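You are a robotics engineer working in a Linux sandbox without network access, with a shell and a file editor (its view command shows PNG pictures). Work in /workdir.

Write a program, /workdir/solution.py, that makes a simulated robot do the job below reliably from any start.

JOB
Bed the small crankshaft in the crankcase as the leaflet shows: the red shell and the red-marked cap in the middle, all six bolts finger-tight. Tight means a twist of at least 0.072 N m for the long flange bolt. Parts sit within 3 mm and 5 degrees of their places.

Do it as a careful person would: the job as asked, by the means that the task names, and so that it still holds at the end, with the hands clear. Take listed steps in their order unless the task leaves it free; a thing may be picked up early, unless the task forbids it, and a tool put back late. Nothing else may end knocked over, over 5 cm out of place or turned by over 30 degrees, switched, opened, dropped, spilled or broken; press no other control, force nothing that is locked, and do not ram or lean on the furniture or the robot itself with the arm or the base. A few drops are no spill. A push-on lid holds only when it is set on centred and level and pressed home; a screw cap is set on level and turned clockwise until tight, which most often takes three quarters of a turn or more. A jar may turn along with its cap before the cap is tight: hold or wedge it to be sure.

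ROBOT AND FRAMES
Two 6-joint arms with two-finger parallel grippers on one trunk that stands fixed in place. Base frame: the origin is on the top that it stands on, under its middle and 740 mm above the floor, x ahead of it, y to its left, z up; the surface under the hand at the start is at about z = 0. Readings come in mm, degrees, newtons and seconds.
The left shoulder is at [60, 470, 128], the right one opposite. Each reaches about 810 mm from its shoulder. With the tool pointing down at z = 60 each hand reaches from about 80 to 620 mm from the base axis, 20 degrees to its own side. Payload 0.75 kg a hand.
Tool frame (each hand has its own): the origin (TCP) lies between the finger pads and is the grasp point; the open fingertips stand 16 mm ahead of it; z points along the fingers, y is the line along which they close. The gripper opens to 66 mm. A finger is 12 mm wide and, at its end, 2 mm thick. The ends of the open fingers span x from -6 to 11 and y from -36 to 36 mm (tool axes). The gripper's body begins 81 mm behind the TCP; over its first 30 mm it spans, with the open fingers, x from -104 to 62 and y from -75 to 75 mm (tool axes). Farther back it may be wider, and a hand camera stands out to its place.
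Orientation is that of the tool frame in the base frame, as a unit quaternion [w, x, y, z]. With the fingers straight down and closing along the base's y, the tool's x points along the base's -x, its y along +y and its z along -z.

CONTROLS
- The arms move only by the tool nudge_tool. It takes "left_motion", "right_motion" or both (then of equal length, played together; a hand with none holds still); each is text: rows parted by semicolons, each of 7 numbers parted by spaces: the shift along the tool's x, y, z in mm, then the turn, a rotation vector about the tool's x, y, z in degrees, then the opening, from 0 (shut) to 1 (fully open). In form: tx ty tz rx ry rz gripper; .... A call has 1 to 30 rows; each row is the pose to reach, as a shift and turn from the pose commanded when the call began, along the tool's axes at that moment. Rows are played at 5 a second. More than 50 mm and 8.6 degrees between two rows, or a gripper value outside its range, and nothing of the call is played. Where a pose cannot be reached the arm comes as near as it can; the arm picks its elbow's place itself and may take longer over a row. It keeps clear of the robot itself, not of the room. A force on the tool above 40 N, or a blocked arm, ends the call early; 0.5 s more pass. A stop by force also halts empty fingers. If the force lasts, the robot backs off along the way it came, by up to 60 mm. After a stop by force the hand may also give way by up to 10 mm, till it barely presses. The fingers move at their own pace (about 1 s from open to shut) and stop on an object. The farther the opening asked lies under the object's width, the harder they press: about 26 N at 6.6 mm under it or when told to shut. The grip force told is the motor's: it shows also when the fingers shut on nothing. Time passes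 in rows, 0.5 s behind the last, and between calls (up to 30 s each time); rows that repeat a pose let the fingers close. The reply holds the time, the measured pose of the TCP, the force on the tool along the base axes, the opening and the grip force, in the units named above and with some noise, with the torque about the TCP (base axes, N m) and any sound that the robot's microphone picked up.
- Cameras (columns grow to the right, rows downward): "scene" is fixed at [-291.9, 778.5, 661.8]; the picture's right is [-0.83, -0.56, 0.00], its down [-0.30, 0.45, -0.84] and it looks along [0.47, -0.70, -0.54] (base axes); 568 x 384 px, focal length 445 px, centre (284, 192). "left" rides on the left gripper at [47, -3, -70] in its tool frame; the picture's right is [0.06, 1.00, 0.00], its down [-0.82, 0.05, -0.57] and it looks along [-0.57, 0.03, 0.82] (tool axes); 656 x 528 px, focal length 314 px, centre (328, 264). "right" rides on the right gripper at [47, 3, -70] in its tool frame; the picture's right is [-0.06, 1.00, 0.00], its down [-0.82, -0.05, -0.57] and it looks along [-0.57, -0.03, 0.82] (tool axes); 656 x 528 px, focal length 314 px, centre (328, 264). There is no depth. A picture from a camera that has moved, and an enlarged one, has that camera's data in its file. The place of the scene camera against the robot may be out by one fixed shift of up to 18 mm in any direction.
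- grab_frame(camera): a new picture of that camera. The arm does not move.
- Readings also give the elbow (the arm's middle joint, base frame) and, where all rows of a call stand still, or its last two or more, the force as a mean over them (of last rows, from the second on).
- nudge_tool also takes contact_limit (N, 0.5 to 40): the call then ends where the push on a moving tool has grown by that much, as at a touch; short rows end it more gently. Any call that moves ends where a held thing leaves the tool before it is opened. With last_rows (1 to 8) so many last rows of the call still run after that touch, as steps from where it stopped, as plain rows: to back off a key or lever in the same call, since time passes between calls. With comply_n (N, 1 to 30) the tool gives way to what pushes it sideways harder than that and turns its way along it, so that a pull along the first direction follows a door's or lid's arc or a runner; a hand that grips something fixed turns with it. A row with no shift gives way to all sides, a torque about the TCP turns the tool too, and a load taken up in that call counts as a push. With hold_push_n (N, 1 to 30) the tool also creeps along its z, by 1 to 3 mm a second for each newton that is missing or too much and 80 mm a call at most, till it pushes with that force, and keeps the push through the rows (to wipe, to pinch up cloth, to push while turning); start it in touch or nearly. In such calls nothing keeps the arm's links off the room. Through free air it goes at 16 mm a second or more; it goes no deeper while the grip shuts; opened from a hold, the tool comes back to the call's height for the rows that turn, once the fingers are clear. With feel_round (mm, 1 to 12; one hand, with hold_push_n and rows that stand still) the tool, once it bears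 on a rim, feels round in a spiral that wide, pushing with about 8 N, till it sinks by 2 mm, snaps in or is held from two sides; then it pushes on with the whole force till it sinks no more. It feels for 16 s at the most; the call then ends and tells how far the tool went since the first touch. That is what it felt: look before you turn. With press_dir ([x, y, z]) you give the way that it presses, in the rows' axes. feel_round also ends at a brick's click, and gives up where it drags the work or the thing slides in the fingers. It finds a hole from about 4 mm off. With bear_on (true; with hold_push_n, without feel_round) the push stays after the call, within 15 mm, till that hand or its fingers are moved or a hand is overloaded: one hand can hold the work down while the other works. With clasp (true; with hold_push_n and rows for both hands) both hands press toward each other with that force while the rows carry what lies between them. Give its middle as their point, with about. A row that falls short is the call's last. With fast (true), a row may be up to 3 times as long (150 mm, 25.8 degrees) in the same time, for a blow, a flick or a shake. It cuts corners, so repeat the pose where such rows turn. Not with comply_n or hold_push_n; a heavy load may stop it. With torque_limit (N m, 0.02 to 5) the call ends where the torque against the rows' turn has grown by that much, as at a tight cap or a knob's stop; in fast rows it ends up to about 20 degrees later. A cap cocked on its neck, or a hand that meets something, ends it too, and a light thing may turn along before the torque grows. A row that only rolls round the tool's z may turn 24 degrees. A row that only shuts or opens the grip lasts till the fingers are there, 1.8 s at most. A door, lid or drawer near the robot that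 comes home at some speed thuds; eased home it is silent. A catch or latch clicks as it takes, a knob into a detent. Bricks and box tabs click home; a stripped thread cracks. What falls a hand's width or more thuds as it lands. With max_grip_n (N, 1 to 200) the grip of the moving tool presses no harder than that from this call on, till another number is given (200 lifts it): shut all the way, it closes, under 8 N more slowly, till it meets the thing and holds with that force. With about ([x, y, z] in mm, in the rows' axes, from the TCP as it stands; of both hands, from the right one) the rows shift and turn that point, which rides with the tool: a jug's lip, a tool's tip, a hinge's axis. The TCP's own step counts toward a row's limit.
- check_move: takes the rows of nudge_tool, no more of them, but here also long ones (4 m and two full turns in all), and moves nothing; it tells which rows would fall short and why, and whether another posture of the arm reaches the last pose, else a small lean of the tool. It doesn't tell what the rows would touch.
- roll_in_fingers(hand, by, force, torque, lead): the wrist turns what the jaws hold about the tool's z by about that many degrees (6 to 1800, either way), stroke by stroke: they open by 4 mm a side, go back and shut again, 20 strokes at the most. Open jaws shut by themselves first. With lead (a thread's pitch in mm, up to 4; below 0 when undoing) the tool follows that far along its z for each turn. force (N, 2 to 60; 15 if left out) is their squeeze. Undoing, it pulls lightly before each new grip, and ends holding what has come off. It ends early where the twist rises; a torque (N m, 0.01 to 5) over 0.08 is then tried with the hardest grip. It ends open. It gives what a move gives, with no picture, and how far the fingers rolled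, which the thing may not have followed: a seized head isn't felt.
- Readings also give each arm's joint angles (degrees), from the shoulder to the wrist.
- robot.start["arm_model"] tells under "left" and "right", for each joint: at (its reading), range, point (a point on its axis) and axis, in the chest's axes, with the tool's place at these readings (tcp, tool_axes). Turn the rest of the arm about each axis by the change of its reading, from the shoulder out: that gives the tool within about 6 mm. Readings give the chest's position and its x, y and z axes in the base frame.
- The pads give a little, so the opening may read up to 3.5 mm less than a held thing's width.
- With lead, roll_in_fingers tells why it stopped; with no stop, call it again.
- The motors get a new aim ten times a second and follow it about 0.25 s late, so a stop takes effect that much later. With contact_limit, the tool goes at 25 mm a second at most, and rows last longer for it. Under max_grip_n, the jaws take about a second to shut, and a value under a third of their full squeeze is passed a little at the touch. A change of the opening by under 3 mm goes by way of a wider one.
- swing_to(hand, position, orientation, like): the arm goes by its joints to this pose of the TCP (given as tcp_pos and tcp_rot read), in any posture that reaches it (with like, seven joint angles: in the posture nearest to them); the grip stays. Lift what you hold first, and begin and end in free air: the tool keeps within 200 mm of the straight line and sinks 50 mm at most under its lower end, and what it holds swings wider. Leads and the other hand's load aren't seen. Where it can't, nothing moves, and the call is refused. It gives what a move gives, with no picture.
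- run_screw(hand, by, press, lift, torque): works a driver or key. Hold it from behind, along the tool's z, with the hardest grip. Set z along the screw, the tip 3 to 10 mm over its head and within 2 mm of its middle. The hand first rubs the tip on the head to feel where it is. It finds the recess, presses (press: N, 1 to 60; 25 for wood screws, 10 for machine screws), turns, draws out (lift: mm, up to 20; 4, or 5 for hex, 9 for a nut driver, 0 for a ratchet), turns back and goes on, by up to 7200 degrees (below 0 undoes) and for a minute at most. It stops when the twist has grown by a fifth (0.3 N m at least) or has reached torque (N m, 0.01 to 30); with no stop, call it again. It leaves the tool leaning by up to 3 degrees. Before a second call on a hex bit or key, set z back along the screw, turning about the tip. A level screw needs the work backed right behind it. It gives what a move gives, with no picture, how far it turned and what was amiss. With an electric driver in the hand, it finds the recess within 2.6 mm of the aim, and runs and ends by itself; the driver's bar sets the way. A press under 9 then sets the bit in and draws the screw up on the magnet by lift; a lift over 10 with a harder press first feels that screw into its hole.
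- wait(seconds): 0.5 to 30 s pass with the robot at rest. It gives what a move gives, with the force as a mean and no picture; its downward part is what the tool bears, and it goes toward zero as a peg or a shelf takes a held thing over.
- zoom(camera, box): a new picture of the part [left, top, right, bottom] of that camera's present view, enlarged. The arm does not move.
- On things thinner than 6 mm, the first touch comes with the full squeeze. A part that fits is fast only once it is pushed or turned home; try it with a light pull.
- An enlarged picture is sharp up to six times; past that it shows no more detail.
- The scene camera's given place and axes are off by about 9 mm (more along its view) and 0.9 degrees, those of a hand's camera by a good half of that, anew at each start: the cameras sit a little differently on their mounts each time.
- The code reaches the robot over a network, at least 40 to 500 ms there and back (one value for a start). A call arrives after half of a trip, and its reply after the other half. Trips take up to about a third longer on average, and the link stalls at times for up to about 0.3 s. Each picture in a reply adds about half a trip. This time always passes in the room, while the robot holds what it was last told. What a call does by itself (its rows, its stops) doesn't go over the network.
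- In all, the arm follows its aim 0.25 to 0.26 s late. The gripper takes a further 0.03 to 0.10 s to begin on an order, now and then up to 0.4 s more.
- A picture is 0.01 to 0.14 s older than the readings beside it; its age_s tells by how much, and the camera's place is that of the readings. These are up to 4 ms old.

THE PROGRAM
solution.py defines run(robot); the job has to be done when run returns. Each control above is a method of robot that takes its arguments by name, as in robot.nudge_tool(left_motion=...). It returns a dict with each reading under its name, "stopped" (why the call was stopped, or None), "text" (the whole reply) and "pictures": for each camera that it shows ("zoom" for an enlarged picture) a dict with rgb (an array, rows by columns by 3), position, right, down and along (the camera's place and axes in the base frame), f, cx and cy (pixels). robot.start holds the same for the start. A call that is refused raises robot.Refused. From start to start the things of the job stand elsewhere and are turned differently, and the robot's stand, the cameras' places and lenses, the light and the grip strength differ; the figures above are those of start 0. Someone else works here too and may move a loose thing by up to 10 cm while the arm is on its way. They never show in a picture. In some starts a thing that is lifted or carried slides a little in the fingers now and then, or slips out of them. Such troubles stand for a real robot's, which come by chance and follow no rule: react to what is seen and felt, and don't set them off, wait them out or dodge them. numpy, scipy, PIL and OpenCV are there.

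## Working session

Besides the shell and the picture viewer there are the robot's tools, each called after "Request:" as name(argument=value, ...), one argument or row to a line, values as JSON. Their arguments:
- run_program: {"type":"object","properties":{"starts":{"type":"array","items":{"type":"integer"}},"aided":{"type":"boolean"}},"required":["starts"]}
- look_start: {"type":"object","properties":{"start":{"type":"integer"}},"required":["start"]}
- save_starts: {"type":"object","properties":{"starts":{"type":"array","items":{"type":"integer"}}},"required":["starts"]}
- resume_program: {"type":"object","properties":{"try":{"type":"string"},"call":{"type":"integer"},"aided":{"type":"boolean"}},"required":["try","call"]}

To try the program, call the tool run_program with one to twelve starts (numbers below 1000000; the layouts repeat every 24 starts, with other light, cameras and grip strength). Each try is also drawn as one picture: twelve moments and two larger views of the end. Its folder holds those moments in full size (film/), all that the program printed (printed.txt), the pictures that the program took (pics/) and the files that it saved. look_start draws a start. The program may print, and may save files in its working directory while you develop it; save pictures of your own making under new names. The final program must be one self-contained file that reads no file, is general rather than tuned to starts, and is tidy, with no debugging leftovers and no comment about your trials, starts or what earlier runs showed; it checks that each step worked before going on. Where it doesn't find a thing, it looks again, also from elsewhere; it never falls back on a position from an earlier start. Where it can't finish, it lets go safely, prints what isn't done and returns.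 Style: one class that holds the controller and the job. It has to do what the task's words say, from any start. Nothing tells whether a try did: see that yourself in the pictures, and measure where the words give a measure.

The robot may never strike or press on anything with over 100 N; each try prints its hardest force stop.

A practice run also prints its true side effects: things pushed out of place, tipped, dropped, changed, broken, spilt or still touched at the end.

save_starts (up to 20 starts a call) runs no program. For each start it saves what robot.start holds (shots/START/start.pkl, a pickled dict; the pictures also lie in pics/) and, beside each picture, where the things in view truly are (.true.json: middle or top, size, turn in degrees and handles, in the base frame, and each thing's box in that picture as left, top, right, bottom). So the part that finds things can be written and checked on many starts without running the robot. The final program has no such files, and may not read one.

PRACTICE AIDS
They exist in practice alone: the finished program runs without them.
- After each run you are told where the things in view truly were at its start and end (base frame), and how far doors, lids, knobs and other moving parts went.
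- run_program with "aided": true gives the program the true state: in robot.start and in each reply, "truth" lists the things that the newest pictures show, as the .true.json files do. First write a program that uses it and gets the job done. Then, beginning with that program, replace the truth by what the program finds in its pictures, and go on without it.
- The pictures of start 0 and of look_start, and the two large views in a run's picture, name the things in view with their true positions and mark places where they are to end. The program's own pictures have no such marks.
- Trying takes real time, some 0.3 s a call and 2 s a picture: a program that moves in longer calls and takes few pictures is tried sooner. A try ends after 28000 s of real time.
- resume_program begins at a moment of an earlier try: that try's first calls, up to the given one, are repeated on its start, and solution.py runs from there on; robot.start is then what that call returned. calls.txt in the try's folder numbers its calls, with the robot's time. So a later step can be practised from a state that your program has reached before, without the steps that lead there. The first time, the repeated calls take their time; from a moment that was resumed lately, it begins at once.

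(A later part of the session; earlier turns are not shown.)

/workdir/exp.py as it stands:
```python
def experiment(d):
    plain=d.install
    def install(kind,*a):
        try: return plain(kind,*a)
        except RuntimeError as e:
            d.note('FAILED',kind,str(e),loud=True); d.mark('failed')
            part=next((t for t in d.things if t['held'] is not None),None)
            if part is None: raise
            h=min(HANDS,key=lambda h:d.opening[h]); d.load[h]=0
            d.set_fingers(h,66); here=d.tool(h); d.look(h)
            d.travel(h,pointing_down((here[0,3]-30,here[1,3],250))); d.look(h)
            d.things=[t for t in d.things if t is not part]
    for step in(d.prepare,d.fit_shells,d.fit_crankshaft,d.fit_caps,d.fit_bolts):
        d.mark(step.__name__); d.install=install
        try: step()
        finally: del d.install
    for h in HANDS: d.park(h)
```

```bash
cd /workdir && cat build.sh && wc -l src/*.py exp.py && cat src/p6_control.py
```

```text
#!/bin/bash
cd /workdir
if [ "$1" = final ]; then cat src/p[0-9]_*.py > solution.py; else cat src/p[0-9]_*.py src/dev_tail.py exp.py > solution.py; fi
python3 -c "compile(open('solution.py').read(),'s','exec')"
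   68 src/dev_tail.py
   67 src/p1_geometry.py
  189 src/p2_edges.py
  172 src/p3_models.py
  178 src/p4_search.py
  103 src/p5_arm.py
  263 src/p6_control.py
  341 src/p7_handling.py
  106 src/p8_job.py
   17 exp.py
 1504 total


class Assembler:
    """Drives both arms through the job. Poses are true ones, in the base frame, unless called read."""

    def __init__(self, robot):
        self.robot = robot
        self.reading = robot.start
        self.aim = {hand: self.read_pose(hand) for hand in HANDS}
        self.opening = {hand: 1.0 for hand in HANDS}
        self.load = {hand: 0.0 for hand in HANDS}
        self.extra_push = {hand: np.zeros((2, 6)) for hand in HANDS}
        self.offsets = {hand: np.zeros(6) for hand in HANDS}
        self.read_mount = {hand: inv(self.read_pose(hand)) @ camera_reading(robot.start["pictures"][hand])
                           for hand in HANDS}
        self.finger_mount, self.mount = dict(self.read_mount), dict(self.read_mount)
        self.plain_view = {hand: robot.start["pictures"][hand] for hand in HANDS}
        self.case = None
        self.case_views = []
        self.things = []
        self.crankcase = None

    # ------------------------------------------------------------ readings

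    def call(self, control, **arguments):
        reply = getattr(self.robot, control)(**arguments)
        if "left_tcp_pos" in reply:
            self.reading = reply
        return reply

    def read_pose(self, hand):
        w, x, y, z = self.reading[hand + "_tcp_rot"]
        return pose(self.reading[hand + "_tcp_pos"], Rotation.from_quat((x, y, z, w)).as_matrix())

    def read_joints(self, hand):
        """The joint readings, sharpened by the reading of the tool's pose."""
        joints = np.delete(self.reading[hand + "_joint angles"], 2) * JOINT_SIGNS[hand]
        weights = np.array((0.4, 0.4, 0.4, 0.6, 0.6, 0.6))
        jacobian = tool_jacobian(hand, joints) * weights[:, None]
        error = pose_error(self.read_pose(hand), tool_pose(hand, joints)) * weights
        return joints + np.linalg.solve(jacobian.T @ jacobian + np.eye(6), jacobian.T @ error)

    def tool(self, hand):
        return tool_pose(hand, self.read_joints(hand) + self.offsets[hand])

    def gap(self, hand):
        return self.reading[hand + "_finger_gap"]

    # ------------------------------------------------------------ motion

    def play(self, hand, aims, **options):
        """Plays read poses as rows; tells whether all of them ran."""
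        rows, last = [], self.aim[hand]
        for aim in aims:
            step = untwist(inv(last) @ aim)
            longest_turn = 8 if np.abs(step[:5]).max() > 1e-6 else 23
            count = int(max(np.linalg.norm(step[:3]) / 46, np.linalg.norm(step[3:]) / longest_turn)) + 1
            rows += [last @ twist(step * (index + 1) / count) for index in range(count)]
            last = aim
        while rows:
            steps = [untwist(inv(self.aim[hand]) @ row) for row in rows[:30]]
            count = next((index for index, step in enumerate(steps) if np.linalg.norm(step[3:]) > 156), len(steps))
            reply = self.call("nudge_tool", **{hand + "_motion": as_rows(steps[:count], self.opening[hand])}, **options)
            if reply["stopped"] or "out of reach" in reply["text"]:
                joints = self.read_joints(hand)
                self.aim[hand] = tool_pose(hand, joints - sag_and_friction(hand, joints, self.load[hand])[0])
                return False
            self.aim[hand], rows = rows[count - 1], rows[count:]
        return True

    def aim_for(self, hand, joints, push=np.zeros(6)):
        """The read pose that holds the joints here, or pushes them (-1..1) just through their friction."""
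        sag, friction = sag_and_friction(hand, joints, self.load[hand])
        backward, forward = self.extra_push[hand]
        return tool_pose(hand, joints - sag + (forward - backward) / 2 + push * (friction + (forward + backward) / 2))

    def move(self, hand, target, pace=22.0, **options):
        """Takes the tool along a straight line, at about pace mm a row."""
        start, here = self.tool(hand), self.read_joints(hand)
        there = joints_for(hand, target) - self.offsets[hand]
        count = int(max(np.linalg.norm(target[:3, 3] - start[:3, 3]) / pace, np.abs(there - here)[3:].max() / 6)) + 1
        path = [here]
        for share in np.arange(1, count + 1) / count:
            share -= 0.7 * np.sin(2 * np.pi * share) / (2 * np.pi)
            between = tool_pose(hand, here + share * (there - here) + self.offsets[hand])
            between[:3, 3] = start[:3, 3] + share * (target[:3, 3] - start[:3, 3])
            path.append(joints_for(hand, between) - self.offsets[hand])
        pushes = np.tanh(np.diff(path, axis=0) * count / 0.08)
        aims = [self.aim_for(hand, joints, push) for joints, push in zip(path[1:], pushes)]
        return self.play(hand, [self.aim_for(hand, here, pushes[0])] + aims + [aims[-1], self.aim_for(hand, there)],
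                         **options)

    def travel(self, hand, target):
        """Goes up, across and down to the target, with the other hand out of the way."""
        other = HANDS[hand == "left"]
        if self.tool(other)[1, 3] * SIDE[other] < 270:
            self.park(other)
        here = self.tool(hand)
        stops = [target]
        if np.linalg.norm((target - here)[:2, 3]) > 8 or np.linalg.norm(pose_error(target, here)[3:]) > 15:
            stops = [at_height(stop, TRAVEL_HEIGHT) for stop in (here, target) if stop[2, 3] < TRAVEL_HEIGHT - 5] + stops
        return all(self.move(hand, leaned(hand, stop)) for stop in stops)

    def park(self, hand):
        here = self.tool(hand)
        if here[2, 3] < TRAVEL_HEIGHT - 5:
            self.move(hand, leaned(hand, at_height(here, TRAVEL_HEIGHT)))
        self.move(hand, pointing_down((150, 300 * SIDE[hand], 240)))

    def clear(self, hand, target):
        """Whether the arm gets down to this pose without meeting the robot, by its readings and in truth."""
        if not within_reach(hand, target):
            return False
        here, there = self.read_joints(hand), joints_for(hand, target)
        path = [at_height(tool_pose(hand, here + share * (there - here)), 215) for share in (0.33, 0.67, 1)]
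        rows = [np.zeros(6)]
        for stop in [leaned(hand, stop) for stop in path] + [target, tool_pose(hand, there - self.offsets[hand])]:
            row = untwist(inv(self.aim[hand]) @ stop)
            other_way = row[3:] - 360 * unit(row[3:])
            row[3:] = min(row[3:], other_way, key=lambda vector: np.linalg.norm(vector - rows[-1][3:]))
            rows.append(row)
        return "fall short" not in self.call("check_move", **{hand + "_motion": as_rows(rows[1:], 1)})["text"]

    def settle(self, hand, target, across=0.35, height=0.8, angle=0.5, tries=30):
        """Works the joints through their friction in short pulses until the tool rests at the target."""
        there = joints_for(hand, target) - self.offsets[hand]
        tolerance = np.r_[np.broadcast_to(across, 2), height, np.broadcast_to(angle, 3)]
        lever = np.abs(tool_jacobian(hand, there) / tolerance[:, None]).max(0)
        friction = sag_and_friction(hand, there, self.load[hand])[1]
        for _ in range(tries):
            if (np.abs(pose_error(target, self.tool(hand))) < tolerance).all():
                return True
            here = self.read_joints(hand)
            push = np.where(np.abs(there - here) * lever > 0.4, np.sign(there - here), 0)
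            goal = np.where(push, there, here)
            pulse = self.aim_for(hand, goal, push)
            if not self.play(hand, [pulse, pulse, self.aim_for(hand, goal)]):
                return False
            reached = self.read_joints(hand)
            short = np.clip(0.5 * (goal - reached) * push, -0.4 * friction, 0.4 * friction)
            short += 0.12 * friction * ((reached - here) * push < 0.03)
            self.extra_push[hand] = np.clip(self.extra_push[hand] + short * np.stack([push < 0, push > 0]),
                                            -2 * friction, 2.5 * friction)
        return False

    def bear(self, hand, load):
        """Takes up a weight (N) where the tool stands; a negative one presses straight down."""
        here = self.read_joints(hand)
        aims = []
        for self.load[hand] in np.linspace(self.load[hand], load, 4)[1:]:
            aims.append(self.aim_for(hand, here))
        return self.play(hand, aims)

    def restore_aim(self, hand):
        """Gives the arm a known aim again, after a call that left it unknown. For free air only."""
        joints = self.read_joints(hand)
        aim = tool_pose(hand, joints - sag_and_friction(hand, joints, self.load[hand])[0])
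        x, y, z, w = Rotation.from_matrix(aim[:3, :3]).as_quat()
        self.call("swing_to", hand=hand, position=aim[:3, 3].tolist(), orientation=[w, x, y, z],
                  like=list(self.reading[hand + "_joint angles"]))
        self.aim[hand], self.extra_push[hand] = aim, np.zeros((2, 6))

    def set_fingers(self, hand, gap, **options):
        self.opening[hand] = float(np.clip(gap / FULL_GAP, 0, 1))
        self.play(hand, [self.aim[hand]] * 3, **options)

    # ------------------------------------------------------------ pictures

    def look(self, hand, points=None):
        """A picture from the resting hand, enlarged to hold the points; "camera" is its true pose."""
        self.call("wait", seconds=0.6)
        if points is None:
            picture = self.call("grab_frame", camera=hand)["pictures"][hand]
        else:
            plain = self.plain_view[hand]
            size = np.array(plain["rgb"].shape[1::-1], float)
            pixels = np.clip(project(plain, apply(inv(self.tool(hand) @ self.mount[hand]), points)), 0, size)
            half = size / 2 * np.clip((np.ptp(pixels, axis=0) / size).max(), 0.25, 1)
            centre = np.clip((pixels.min(0) + pixels.max(0)) / 2, half, size - half)
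            frame = [int(edge) for edge in (*(centre - half), *(centre + half))]
            picture = self.call("zoom", camera=hand, box=frame)["pictures"]["zoom"]
        picture = dict(picture, hand=hand, gap=self.gap(hand))
        picture["joints"] = joints_for(hand, camera_reading(picture) @ inv(self.read_mount[hand]))
        self.orient(picture)
        return picture

    def orient(self, picture):
        hand = picture["hand"]
        picture["tool"] = tool_pose(hand, picture["joints"] + self.offsets[hand])
        picture["camera"] = picture["tool"] @ self.mount[hand]
        picture["fingers"] = (finger_shape(picture["gap"])["hiders"], inv(self.mount[hand]))

    # ------------------------------------------------------------ calibration

    def find_fingers(self, hand):
        """Measures where the camera sits on the hand, from the fingers that it sees."""
        self.set_fingers(hand, 30)
        picture = self.look(hand, apply(self.tool(hand), [(22, y, z) for y in (-38, 38) for z in (-25, 55)]))
        fingers, nominal = finger_shape(picture["gap"]), inv(self.read_mount[hand])
        fits = [fit_model([picture], fingers, nominal @ pose(start), (5, 5, 7, 0.3, 0.3, 0.3), 4.0, prior=nominal)
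                for start in itertools.product((-6, 0, 6), (-6, 0, 6), (-9, 0, 9))]
        place, share = max(fits, key=lambda fit: fit[1])[:2]
        self.set_fingers(hand, FULL_GAP)
        if share > 0.7:
            self.finger_mount[hand] = self.mount[hand] = inv(place)
        return share > 0.7

    def learn_offsets(self):
        """Solves for the crankcase's pose and the errors of joints and mounts that explain all views of it."""
        def unpack(unknown):
            errors = dict(zip(HANDS, unknown[4:].reshape(2, 12)))
            return (pose(unknown[:3], rot(Z * unknown[3])), {hand: errors[hand][:6] for hand in HANDS},
                    {hand: pose(FINGERTIP) @ twist(errors[hand][6:]) @ pose(-FINGERTIP) @ self.finger_mount[hand]
                     for hand in HANDS})

        def misfit(unknown):
            case, offsets, mount = unpack(unknown)
            errors = [untwist(inv(tool_pose(hand, joints + offsets[hand]) @ mount[hand] @ seen) @ case)
                      / (0.6, 0.6, 0.7, 0.2, 0.25, 0.15) for hand, joints, seen in self.case_views]
            spread = (0.7, 0.7, 0.7, 4, 4, 4, 0.5, 0.1, 0.7, 0.5, 0.5, 0.2)
            return np.r_[np.ravel(errors), (unknown[4:].reshape(2, 12) / spread).ravel(), (unknown[2] - CASE_HEIGHT) / 0.3]

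        start = np.r_[self.case[:3, 3], heading(self.case[:3, 0]),
                      np.ravel([np.r_[self.offsets[hand], np.zeros(6)] for hand in HANDS])]
        self.case, self.offsets, self.mount = unpack(least_squares(misfit, start, loss="soft_l1", f_scale=2.0).x)

    def view_crankcase(self, hand, target):
        """Looks at the crankcase from this pose and learns from it; tells whether it was seen."""
        self.move(hand, target)
        known = any(view[0] == hand for view in self.case_views)
        corners = [(x, y, 0) for x in (-75, 75) for y in (-95, 95)]
        picture = self.look(hand, apply(self.case, corners) if known else None)
        fit = None
        if known:
            fit = fit_model([picture], CASE, inv(picture["camera"]) @ self.case, (5, 5, 5, 2, 2, 2), 5.0,
                            [picture["fingers"]])
        if fit is None or fit[1] < 0.6 or fit[2] < 200:
            fit = find_crankcase(picture, picture["camera"], [picture["fingers"]])
        if fit is None:
            return False
        seen = fit[0]
        if (picture["camera"] @ seen)[:3, 0] @ (X if self.case is None else self.case[:3, 0]) < 0:
            seen = seen @ turn(z=180)
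        if self.case is None:
            self.case = picture["camera"] @ seen
        self.case_views.append((hand, picture["joints"], seen))
        self.learn_offsets()
        return True

    def calibrate(self, hand):
        side = SIDE[hand]
        any(self.find_fingers(hand) for _ in range(3))
        stops = ((90, 150, 235, -30), (100, 100, 235, 0), (150, 200, 235, -70), (120, 60, 200, -20), (110, 150, 200, 0),
                 (150, 120, 200, -80))
        if not any(self.view_crankcase(hand, pointing_down((x, y * side, z), yaw * side)) for x, y, z, yaw in stops):
            raise RuntimeError("the crankcase was not found")
        for x, y, z, yaw in ((-25, 70, 110, -30), (0, 90, 100, -80), (-35, 20, 100, 0), (-30, -20, 70, 35),
                             (0, 10, 65, 0), (35, 70, 90, -120)):
            target = pointing_down(self.case[:3, 3] + (x, y * side, z), yaw * side)
            while np.linalg.norm(to_wrist(hand, target)) > LONGEST_REACH - 15:
                target[1, 3] += 5 * side
            self.view_crankcase(hand, target)
        self.park(hand)
```

```bash
cd /workdir && cat src/p7_handling.py
```

```text
    def read_flywheel_end(self):
        """Turns the crankcase's frame so that the label's arrow points along -y; tells whether it was read."""
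        for hand in sorted(HANDS, key=lambda hand: -SIDE[hand] * self.case[1, 3]):
            for side in (-1, 1):
                label = apply(self.case, (70.5 * side, 0, -62))
                self.travel(hand, pointing_down((label[0] + 15 * side, label[1] + 100 * SIDE[hand], 240), -90 * SIDE[hand]))
                arrow = read_label(self.look(hand, label + grid(X, Y, 60, 120)), label)
                if arrow > 0:
                    self.case = self.case @ turn(z=180)
                    self.case_views = [(by, joints, seen @ turn(z=180)) for by, joints, seen in self.case_views]
                if arrow:
                    return True
        return False

    # ------------------------------------------------------------ knowing where things are
    # A thing has a kind, a place and may be "in" a holder or the crankcase, at its "slot" there, or "held".

    def contents(self, thing):
        return [part for part in self.things if part["in"] is thing]

    def set_place(self, thing, place):
        thing["place"] = place
        for part in self.contents(thing):
            part["place"] = place @ part["slot"]

    def add_thing(self, kind, place, holder=None, slot=None):
        self.things.append({"kind": kind, "place": place, "in": holder, "slot": slot, "held": None})
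        return self.things[-1]

    def model_of(self, thing):
        return combine([(SHAPES[thing["kind"]], np.eye(4))]
                       + [(SHAPES[part["kind"]], part["slot"]) for part in self.contents(thing)])

    def occluders(self, picture, skip=()):
        """The fingers and the things nearby, as they hide others in this picture."""
        seen = inv(picture["camera"])
        return [picture["fingers"]] + [
            (SHAPES[thing["kind"]], seen @ thing["place"]) for thing in self.things
            if all(thing is not other for other in skip) and np.linalg.norm((seen @ thing["place"])[:3, 3]) < 330]

    def fit(self, picture, model, guess, spread, reach, others):
        """Fits a model near a guess in the base frame; gives its pose and the share of edges found."""
        place, share, count, _ = fit_model([picture], model, inv(picture["camera"]) @ guess, spread, reach, others)
        return picture["camera"] @ place, share if count > 25 else 0.0

    def fit_case(self, picture):
        """The crankcase's pose as the hand that took this picture must reckon with it."""
        place, share = self.fit(picture, CASE, self.case, (3, 3, 1, 0.4, 0.4, 0.5), 2.5,
                                self.occluders(picture, [self.crankcase]))
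        return place if share > 0.5 else self.case

    def fit_standing(self, picture, thing, half, yaws, height):
        """Searches round the place of a thing that stands level, its height known to about so many mm."""
        model, seen = self.model_of(thing), inv(picture["camera"])
        others = self.occluders(picture, [thing] + self.contents(thing))
        places = [seen @ upright(thing["place"]) @ turn(z=yaw) for yaw in yaws]
        found = sweep(picture, model, places, grid(seen[:3, 0], seen[:3, 1], half, 1.5), others, 1.5)
        fits = [self.fit(picture, model, picture["camera"] @ place, (3, 3, height, 0.1, 0.1, 4), 2.0, others)
                for _, place in found]
        return max(fits, key=lambda fit: fit[1], default=(thing["place"], 0.0))

    def fit_held(self, picture, part):
        """The pose in the tool's frame of the part in the fingers, where it may have slid or swung."""
        model, seen = SHAPES[part["kind"]], inv(self.mount[picture["hand"]])
        others = [picture["fingers"]]
        unmoved = fit_model([picture], model, seen @ part["held"], (1, 0.1, 0.1, 0.1, 0.3, 0.3), 1.0, others)
        places = [seen @ pose(FINGERTIP) @ turn(y=angle) @ pose(-FINGERTIP) @ part["held"]
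                  for angle in (0, -3, 3, -6, 6, -10, 10)]
        aside = 0.1 if part["kind"] == "bolt" else 1.0
        found = sweep(picture, model, places, grid(aside * seen[:3, 0], seen[:3, 2], 5, 1.0), others, 1.0)
        fits = [fit_model([picture], model, place, (2 * aside, 0.3 * aside, 2, 0.5 * aside, 3, 0.5), 1.5, others)
                for _, place in found]
        place, share = max([unmoved] + fits, key=lambda fit: fit[1] + 0.05 * (fit is unmoved))[:2]
        return inv(seen) @ place, share

    def spot(self, picture, thing, least=0.5):
        """Looks for a thing anywhere on the bench in this picture and notes its place; gives how well it shows."""
        kind = thing["kind"]
        others = [other["place"] for other in self.things if other is not thing and other["place"] is not None
                  and other["kind"] in FOOTPRINTS]
        if kind not in picture:
            picture[kind] = scan(picture, self.model_of(thing), 180 if "cap" in kind else 360)
        for share, place in picture[kind]:
            if (share > least and all(np.linalg.norm((place - other)[:2, 3]) > 15 for other in others)
                    and ("cap" not in kind or is_marked(picture, place) == (kind == "wide cap"))):
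                self.set_place(thing, upright(place))
                return share
        return 0.0

    def survey(self, things):
        """Looks over the bench till these things are found; gives those that were not."""
        shares = np.full(len(things), 0.48)
        for thing in things:
            thing["place"] = None
        rounds = (((0, 250), (130, 250), (260, 250)), ((260, 140), (140, 130), (-60, 230), (230, 380)))
        for stops in rounds:
            for hand, (x, y) in itertools.product(HANDS, stops):
                if (shares < 0.6).any():
                    self.travel(hand, pointing_down((x, y * SIDE[hand], 290)))
                    picture = self.look(hand, [(x + ahead, y * SIDE[hand] + aside, 0)
                                               for ahead in (-57, 153) for aside in (-190, 190)])
                    for index in np.flatnonzero(shares < 0.6):
                        shares[index] = max(shares[index], self.spot(picture, things[index], shares[index]))
            if (shares > 0.55).all():
                break
        return [thing for thing in things if thing["place"] is None]

    def locate(self, hand, thing, tool):
        """Looks from above the tool's pose at a thing on the bench; tells whether it is still about there."""
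        self.travel(hand, at_height(tool, TRAVEL_HEIGHT))
        corners = grid(FOOTPRINTS[thing["kind"]][0] * X, FOOTPRINTS[thing["kind"]][1] * Y, 1.3, 2.6)
        picture = self.look(hand, apply(thing["place"], np.vstack([corners, corners + 45 * Z])))
        place, share = self.fit_standing(picture, thing, 12, (-6, -3, 0, 3, 6), 1.5)
        if share > 0.52:
            self.set_place(thing, at_height(upright(place), place[2, 3] / 2))
            shells = [part for part in self.contents(thing) if "shell" in part["kind"]]
            if any(shell["kind"] == "red shell" for shell in shells):
                reddest = max(shells, key=lambda shell: redness(picture, apply(shell["place"], -15.2 * Z)))
                for shell in shells:
                    shell["kind"] = "red shell" if shell is reddest else "copper shell"
            return True
        if not self.spot(self.look(hand), thing) and self.survey([thing]):
            raise RuntimeError(f"the {thing['kind']} was not found")
        return False

    # ------------------------------------------------------------ taking parts

    def grasps(self, hand, part):
        """The tool's poses in which it can take the part, the handiest first."""
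        spec = HANDLING[part["kind"]]
        options = [upright(part["place"]) @ gripping((0, 0, 0), yaw) @ inv(gripping((0, 0, 0))) @ gripping(spec["tips"])
                   for yaw in np.arange(0, 360, min(spec["period"], 180))]
        return sorted((tool for tool in options if within_reach(hand, tool)), key=lambda tool: tool[0, 0])

    def is_free(self, thing, place):
        """Whether a thing could stand here without touching another."""
        half_x, half_y = FOOTPRINTS[thing["kind"]]
        points = apply(place, grid(half_x * X, half_y * Y, 1, 0.1))
        others = [(other["kind"], other["place"]) for other in self.things
                  if other is not thing and other["in"] is None and other["kind"] in FOOTPRINTS]
        return all((np.abs(apply(inv(where), points)[:, :2]) > np.add(FOOTPRINTS[kind], 4)).any(1).all()
                   for kind, where in others + [("mast", np.eye(4))])

    def handles(self, hand, thing):
        """Poses of the tool, and openings, in which it can slide a thing over the bench."""
        outward = unit((thing["place"][:3, 3] - SHOULDER[hand]) * (1, 1, 0))
        out = np.sign(outward @ thing["place"][:3, :2])
        if thing["kind"] == "shell holder":
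            return [(thing["place"] @ gripping((0, y * out[1], 12), yaw), 56) for y in (0, 52) for yaw in (-90, 90)]
        if thing["kind"] == "bolt holder":
            bolt = max(self.contents(thing), key=lambda bolt: bolt["place"][:3, 3] @ outward)
            return [(tool, 26) for tool in self.grasps(hand, bolt)]
        return [(thing["place"] @ gripping((along * out[0], aside * out[1], 6), yaw - skew * out[0] * out[1]), FULL_GAP)
                for along, aside, skew in ((0, 0, 0), (22, 0, 0), (22, 18, 0), (28, 18, -20), (28, 14, -40))
                for yaw in (0, 180)]

    def slide(self, hand, thing, goal):
        """Slides a thing over the bench to another place; tells whether it could be taken hold of."""
        motion = goal @ inv(thing["place"])
        for tool, gap in self.handles(hand, thing):
            if self.clear(hand, tool) and self.clear(hand, motion @ tool):
                self.travel(hand, shift(z=45) @ tool)
                self.set_fingers(hand, gap)
                self.sink(hand, tool, 30, 1.0)
                self.move(hand, tool, 6)
                self.set_fingers(hand, 0)
                self.move(hand, motion @ tool, 4)
                self.settle(hand, motion @ tool, 2.0, 2.0, 2.0, 4)
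                self.let_go(hand, gap, 50)
                thing.setdefault("home", thing["place"])
                self.set_place(thing, goal)
                return True
        return False

    def make_room(self, hand, part):
        """Slides a part, or its holder, away from the arm's own base till the fingers can get at it."""
        thing = part["in"] or part
        outward = heading(part["place"][:3, 3] - SHOULDER[hand])
        yaws = (0, -20, 20) if thing["kind"] == "shell holder" else (0,)
        for length, yaw, swerve in itertools.product((15, 30, 45, 60, 75), yaws, (0, 20, -20, 40, -40)):
            step = rot(Z * (outward + swerve)) @ X
            halfway, nearly, goal = (pose(way * step) @ thing["place"] @ turn(z=yaw * share)
                                     for way, share in ((length / 2, 0.5), (length - 7, 1), (length, 1)))
            if (self.is_free(thing, halfway) and self.is_free(thing, goal)
                    and any(self.clear(hand, nearly @ inv(thing["place"]) @ tool) for tool in self.grasps(hand, part))):
                return self.slide(hand, thing, goal)
        return False

    def put_back(self, holder):
        """Slides a holder back where it stood, if it had to be moved far."""
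        hand, home = HANDS[int(holder["place"][1, 3] < 0)], holder.get("home", holder["place"])
        for _ in range(3):
            away = untwist(inv(home) @ holder["place"])
            if np.linalg.norm(away[:2]) < 25 and abs(away[5]) < 15:
                return
            if self.locate(hand, holder, pointing_down(holder["place"][:3, 3])) and self.is_free(holder, home):
                self.slide(hand, holder, at_height(home, holder["place"][2, 3]))

    def holds(self, hand, part):
        return abs(self.gap(hand) - HANDLING[part["kind"]]["width"]) < 2.5

    def sink(self, hand, target, height, across, angle=0.5, pace=4.0, tries=30):
        """Goes to a height above the target and comes to rest exactly there."""
        target = leaned(hand, shift(z=height) @ target)
        return self.move(hand, target, pace) and self.settle(hand, target, across, 1.0, angle, tries)

    def take(self, hand, part):
        """Takes a part from the bench, its holder or the crankcase and lifts it; tells whether it is held."""
        spec, seated = HANDLING[part["kind"]], part["in"] is self.crankcase
        self.set_fingers(hand, FULL_GAP)
        if not seated and not self.locate(hand, part["in"] or part, self.grasps(hand, part)[0]):
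            return False
        tool = next((tool for tool in self.grasps(hand, part) if self.clear(hand, tool)), None)
        if tool is None:
            if seated or not self.make_room(hand, part):
                raise RuntimeError(f"the {part['kind']} lies where the fingers cannot get at it")
            return False
        self.travel(hand, shift(z=18 if part["kind"] == "bolt" else 45) @ tool)
        picture = self.look(hand, apply(part["place"], grid(X, Y, 1, 2) * (100 if spec["weight"] > 5 else 50)))
        place, share = self.fit_standing(picture, part, 4, range(-30, 30, 10) if spec["period"] == 60 else (-3, 0, 3), 0.1)
        if share < 0.5:
            return False
        part["place"] = upright(place)
        tool = min(self.grasps(hand, part), key=lambda option: np.linalg.norm(pose_error(option, tool)[3:]))
        self.set_fingers(hand, spec["width"] + (spec["room"] if seated else 14))
        self.sink(hand, tool, 16, 0.6, 0.8, 8)
        self.move(hand, tool, 4)
        self.settle(hand, tool, 0.4, 0.5, 0.6)
        miss = untwist(inv(tool) @ self.tool(hand)) * (1, 0, 1, 0, 1, 0)
        held = inv(tool @ twist(miss)) @ part["place"]
        self.set_fingers(hand, 0)
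        if not self.holds(hand, part):
            self.let_go(hand, spec["width"] + spec["room"])
            return False
        part.update({"in": None, "slot": None, "held": held})
        self.bear(hand, spec["weight"])
        self.move(hand, leaned(hand, shift(z=42) @ tool), 5)
        return self.holds(hand, part)

    def let_go(self, hand, gap, rise=40):
        self.bear(hand, 0)
        self.set_fingers(hand, gap)
        self.move(hand, leaned(hand, shift(z=rise) @ self.tool(hand)), 8)
        self.set_fingers(hand, FULL_GAP)

    # ------------------------------------------------------------ setting parts in

    def approach(self, hand, part, seat, held):
        """The seat, turned as the part allows, for which the tool stands handiest; None where it is out of reach."""
        spec = HANDLING[part["kind"]]
        for turned in sorted((seat @ turn(z=yaw) for yaw in range(0, 360, spec["period"])),
                             key=lambda turned: (self.case @ turned @ inv(held))[0, 0]):
            tool = self.case @ turned @ inv(held)
            if "shell" in part["kind"] or within_reach(hand, shift(z=spec["hover"] - 5) @ tool):
                return turned
        return None

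    def sight(self, hand, part, seat):
        """Looks at the held part and the crankcase; gives the tool's pose that seats the part."""
        picture = self.look(hand)
        held, share = self.fit_held(picture, part)
        if share > 0.45:
            part["held"] = held
        part["place"] = picture["tool"] @ part["held"]
        return self.fit_case(picture) @ seat @ inv(part["held"])

    def lay_shell(self, hand, part, seat, target):
        """Lets the shell slip in from just above its saddle, then squeezes it flush with the saddle's wall."""
        width, saddle = HANDLING[part["kind"]]["width"], target @ part["held"]
        above = max(1.5, saddle[2, 3] - 15.3 - apply(target, FINGERTIP)[2])
        self.sink(hand, target, above + 8, 0.35, pace=6)
        self.move(hand, leaned(hand, shift(z=above) @ target), 3)
        self.set_fingers(hand, width + 8)
        self.move(hand, leaned(hand, upright(saddle) @ gripping((0, 0, -20), 180 * (saddle[:3, 0] @ target[:3, 0] > 0))), 3)
        self.set_fingers(hand, 0)
        self.let_go(hand, width + 10, 48)
        return True

    def lay_crankshaft(self, hand, part, seat, target):
        self.sink(hand, target, 31, (0.5, 0.4), 0.3)
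        self.move(hand, shift(z=10) @ target, 4)
        target = self.sight(hand, part, seat)
        for height in (6, 3):
            self.sink(hand, target, height, (0.15, 0.8), (0.4, 0.6, 0.15), 3)
        self.move(hand, shift(z=-2) @ target, 2)
        self.let_go(hand, 52, 45)
        return True

    def lay_cap(self, hand, part, seat, target):
        self.sink(hand, target, 30, (0.6, 0.4), 0.4)
        self.sink(hand, target, 7, (0.4, 0.3), 0.4)
        self.sink(hand, target, 2, (0.5, 0.25), 0.4, 2)
        self.move(hand, shift(z=-1) @ target, 2)
        self.bear(hand, -8)
        self.bear(hand, 0)
        self.settle(hand, at_height(target, self.tool(hand)[2, 3]), (0.8, 0.25), 1.5, 1.0, 6)
        self.let_go(hand, HANDLING[part["kind"]]["width"] + 6)
        return True

    def lay_bolt(self, hand, part, seat, target):
        """Feels for the hole round the aim, then lowers the bolt onto its thread."""
        for aside in ((0, 0), (1.5, 0), (-1.5, 0), (0, 1.3), (0, -1.3)):
            self.sink(hand, target @ shift(*aside), 34, 0.35, 0.35, tries=12)
            self.move(hand, shift(z=24) @ target @ shift(*aside), 3)
            if self.tool(hand)[2, 3] < target[2, 3] + 28:
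                break
        else:
            self.move(hand, leaned(hand, shift(z=39) @ target), 4)
            return False
        target = target @ shift(*aside)
        self.move(hand, shift(z=7) @ target, 4)
        self.settle(hand, shift(z=7) @ target, 0.5, 1.5, 0.5, 4)
        self.move(hand, shift(z=0.5) @ target, 2)
        self.let_go(hand, 23, 20)
        return True

    def set_in(self, hand, part, seat):
        """Carries the held part to a seat (crankcase's frame), lowers it in and lets go; tells whether it did."""
        lay = getattr(self, "lay_" + part["kind"].split()[-1])
        for _ in range(4):
            self.travel(hand, shift(z=HANDLING[part["kind"]]["hover"]) @ self.case @ seat @ inv(part["held"]))
            if not self.holds(hand, part):
                return False
            if lay(hand, part, seat, self.sight(hand, part, seat)):
                part.update({"in": self.crankcase, "slot": seat, "held": None, "place": self.case @ seat})
                return True
        return False

    def inspect(self, hand, part):
        """Measures a part in the crankcase; gives its pose relative to its slot, or None where it does not show."""
        picture = self.look(hand)
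        seat, others = self.fit_case(picture) @ part["slot"], self.occluders(picture, [part])
        family = part["kind"].split()[-1]
        spread, turns = {"shell": ((0.2, 1, 0.2, 0.3, 8, 0.3), [turn(y=angle) for angle in range(-20, 21, 10)]),
                         "crankshaft": ((0.5, 1, 0.5, 0.3, 8, 0.3), [turn(y=angle) for angle in range(-20, 21, 10)]),
                         "cap": ((1, 1, 0.2, 0.5, 1, 1), [shift(z=height) for height in (0, 2, 4)]),
                         "bolt": ((0.5, 0.5, 0.5, 0.2, 0.2, 8), [turn(z=angle) for angle in (-20, 0, 20)])}[family]
        place, share = max((self.fit(picture, SHAPES[part["kind"]], seat @ start, spread, 1.5, others) for start in turns),
                           key=lambda fit: fit[1])
        return inv(seat) @ place if share > 0.45 else None
```

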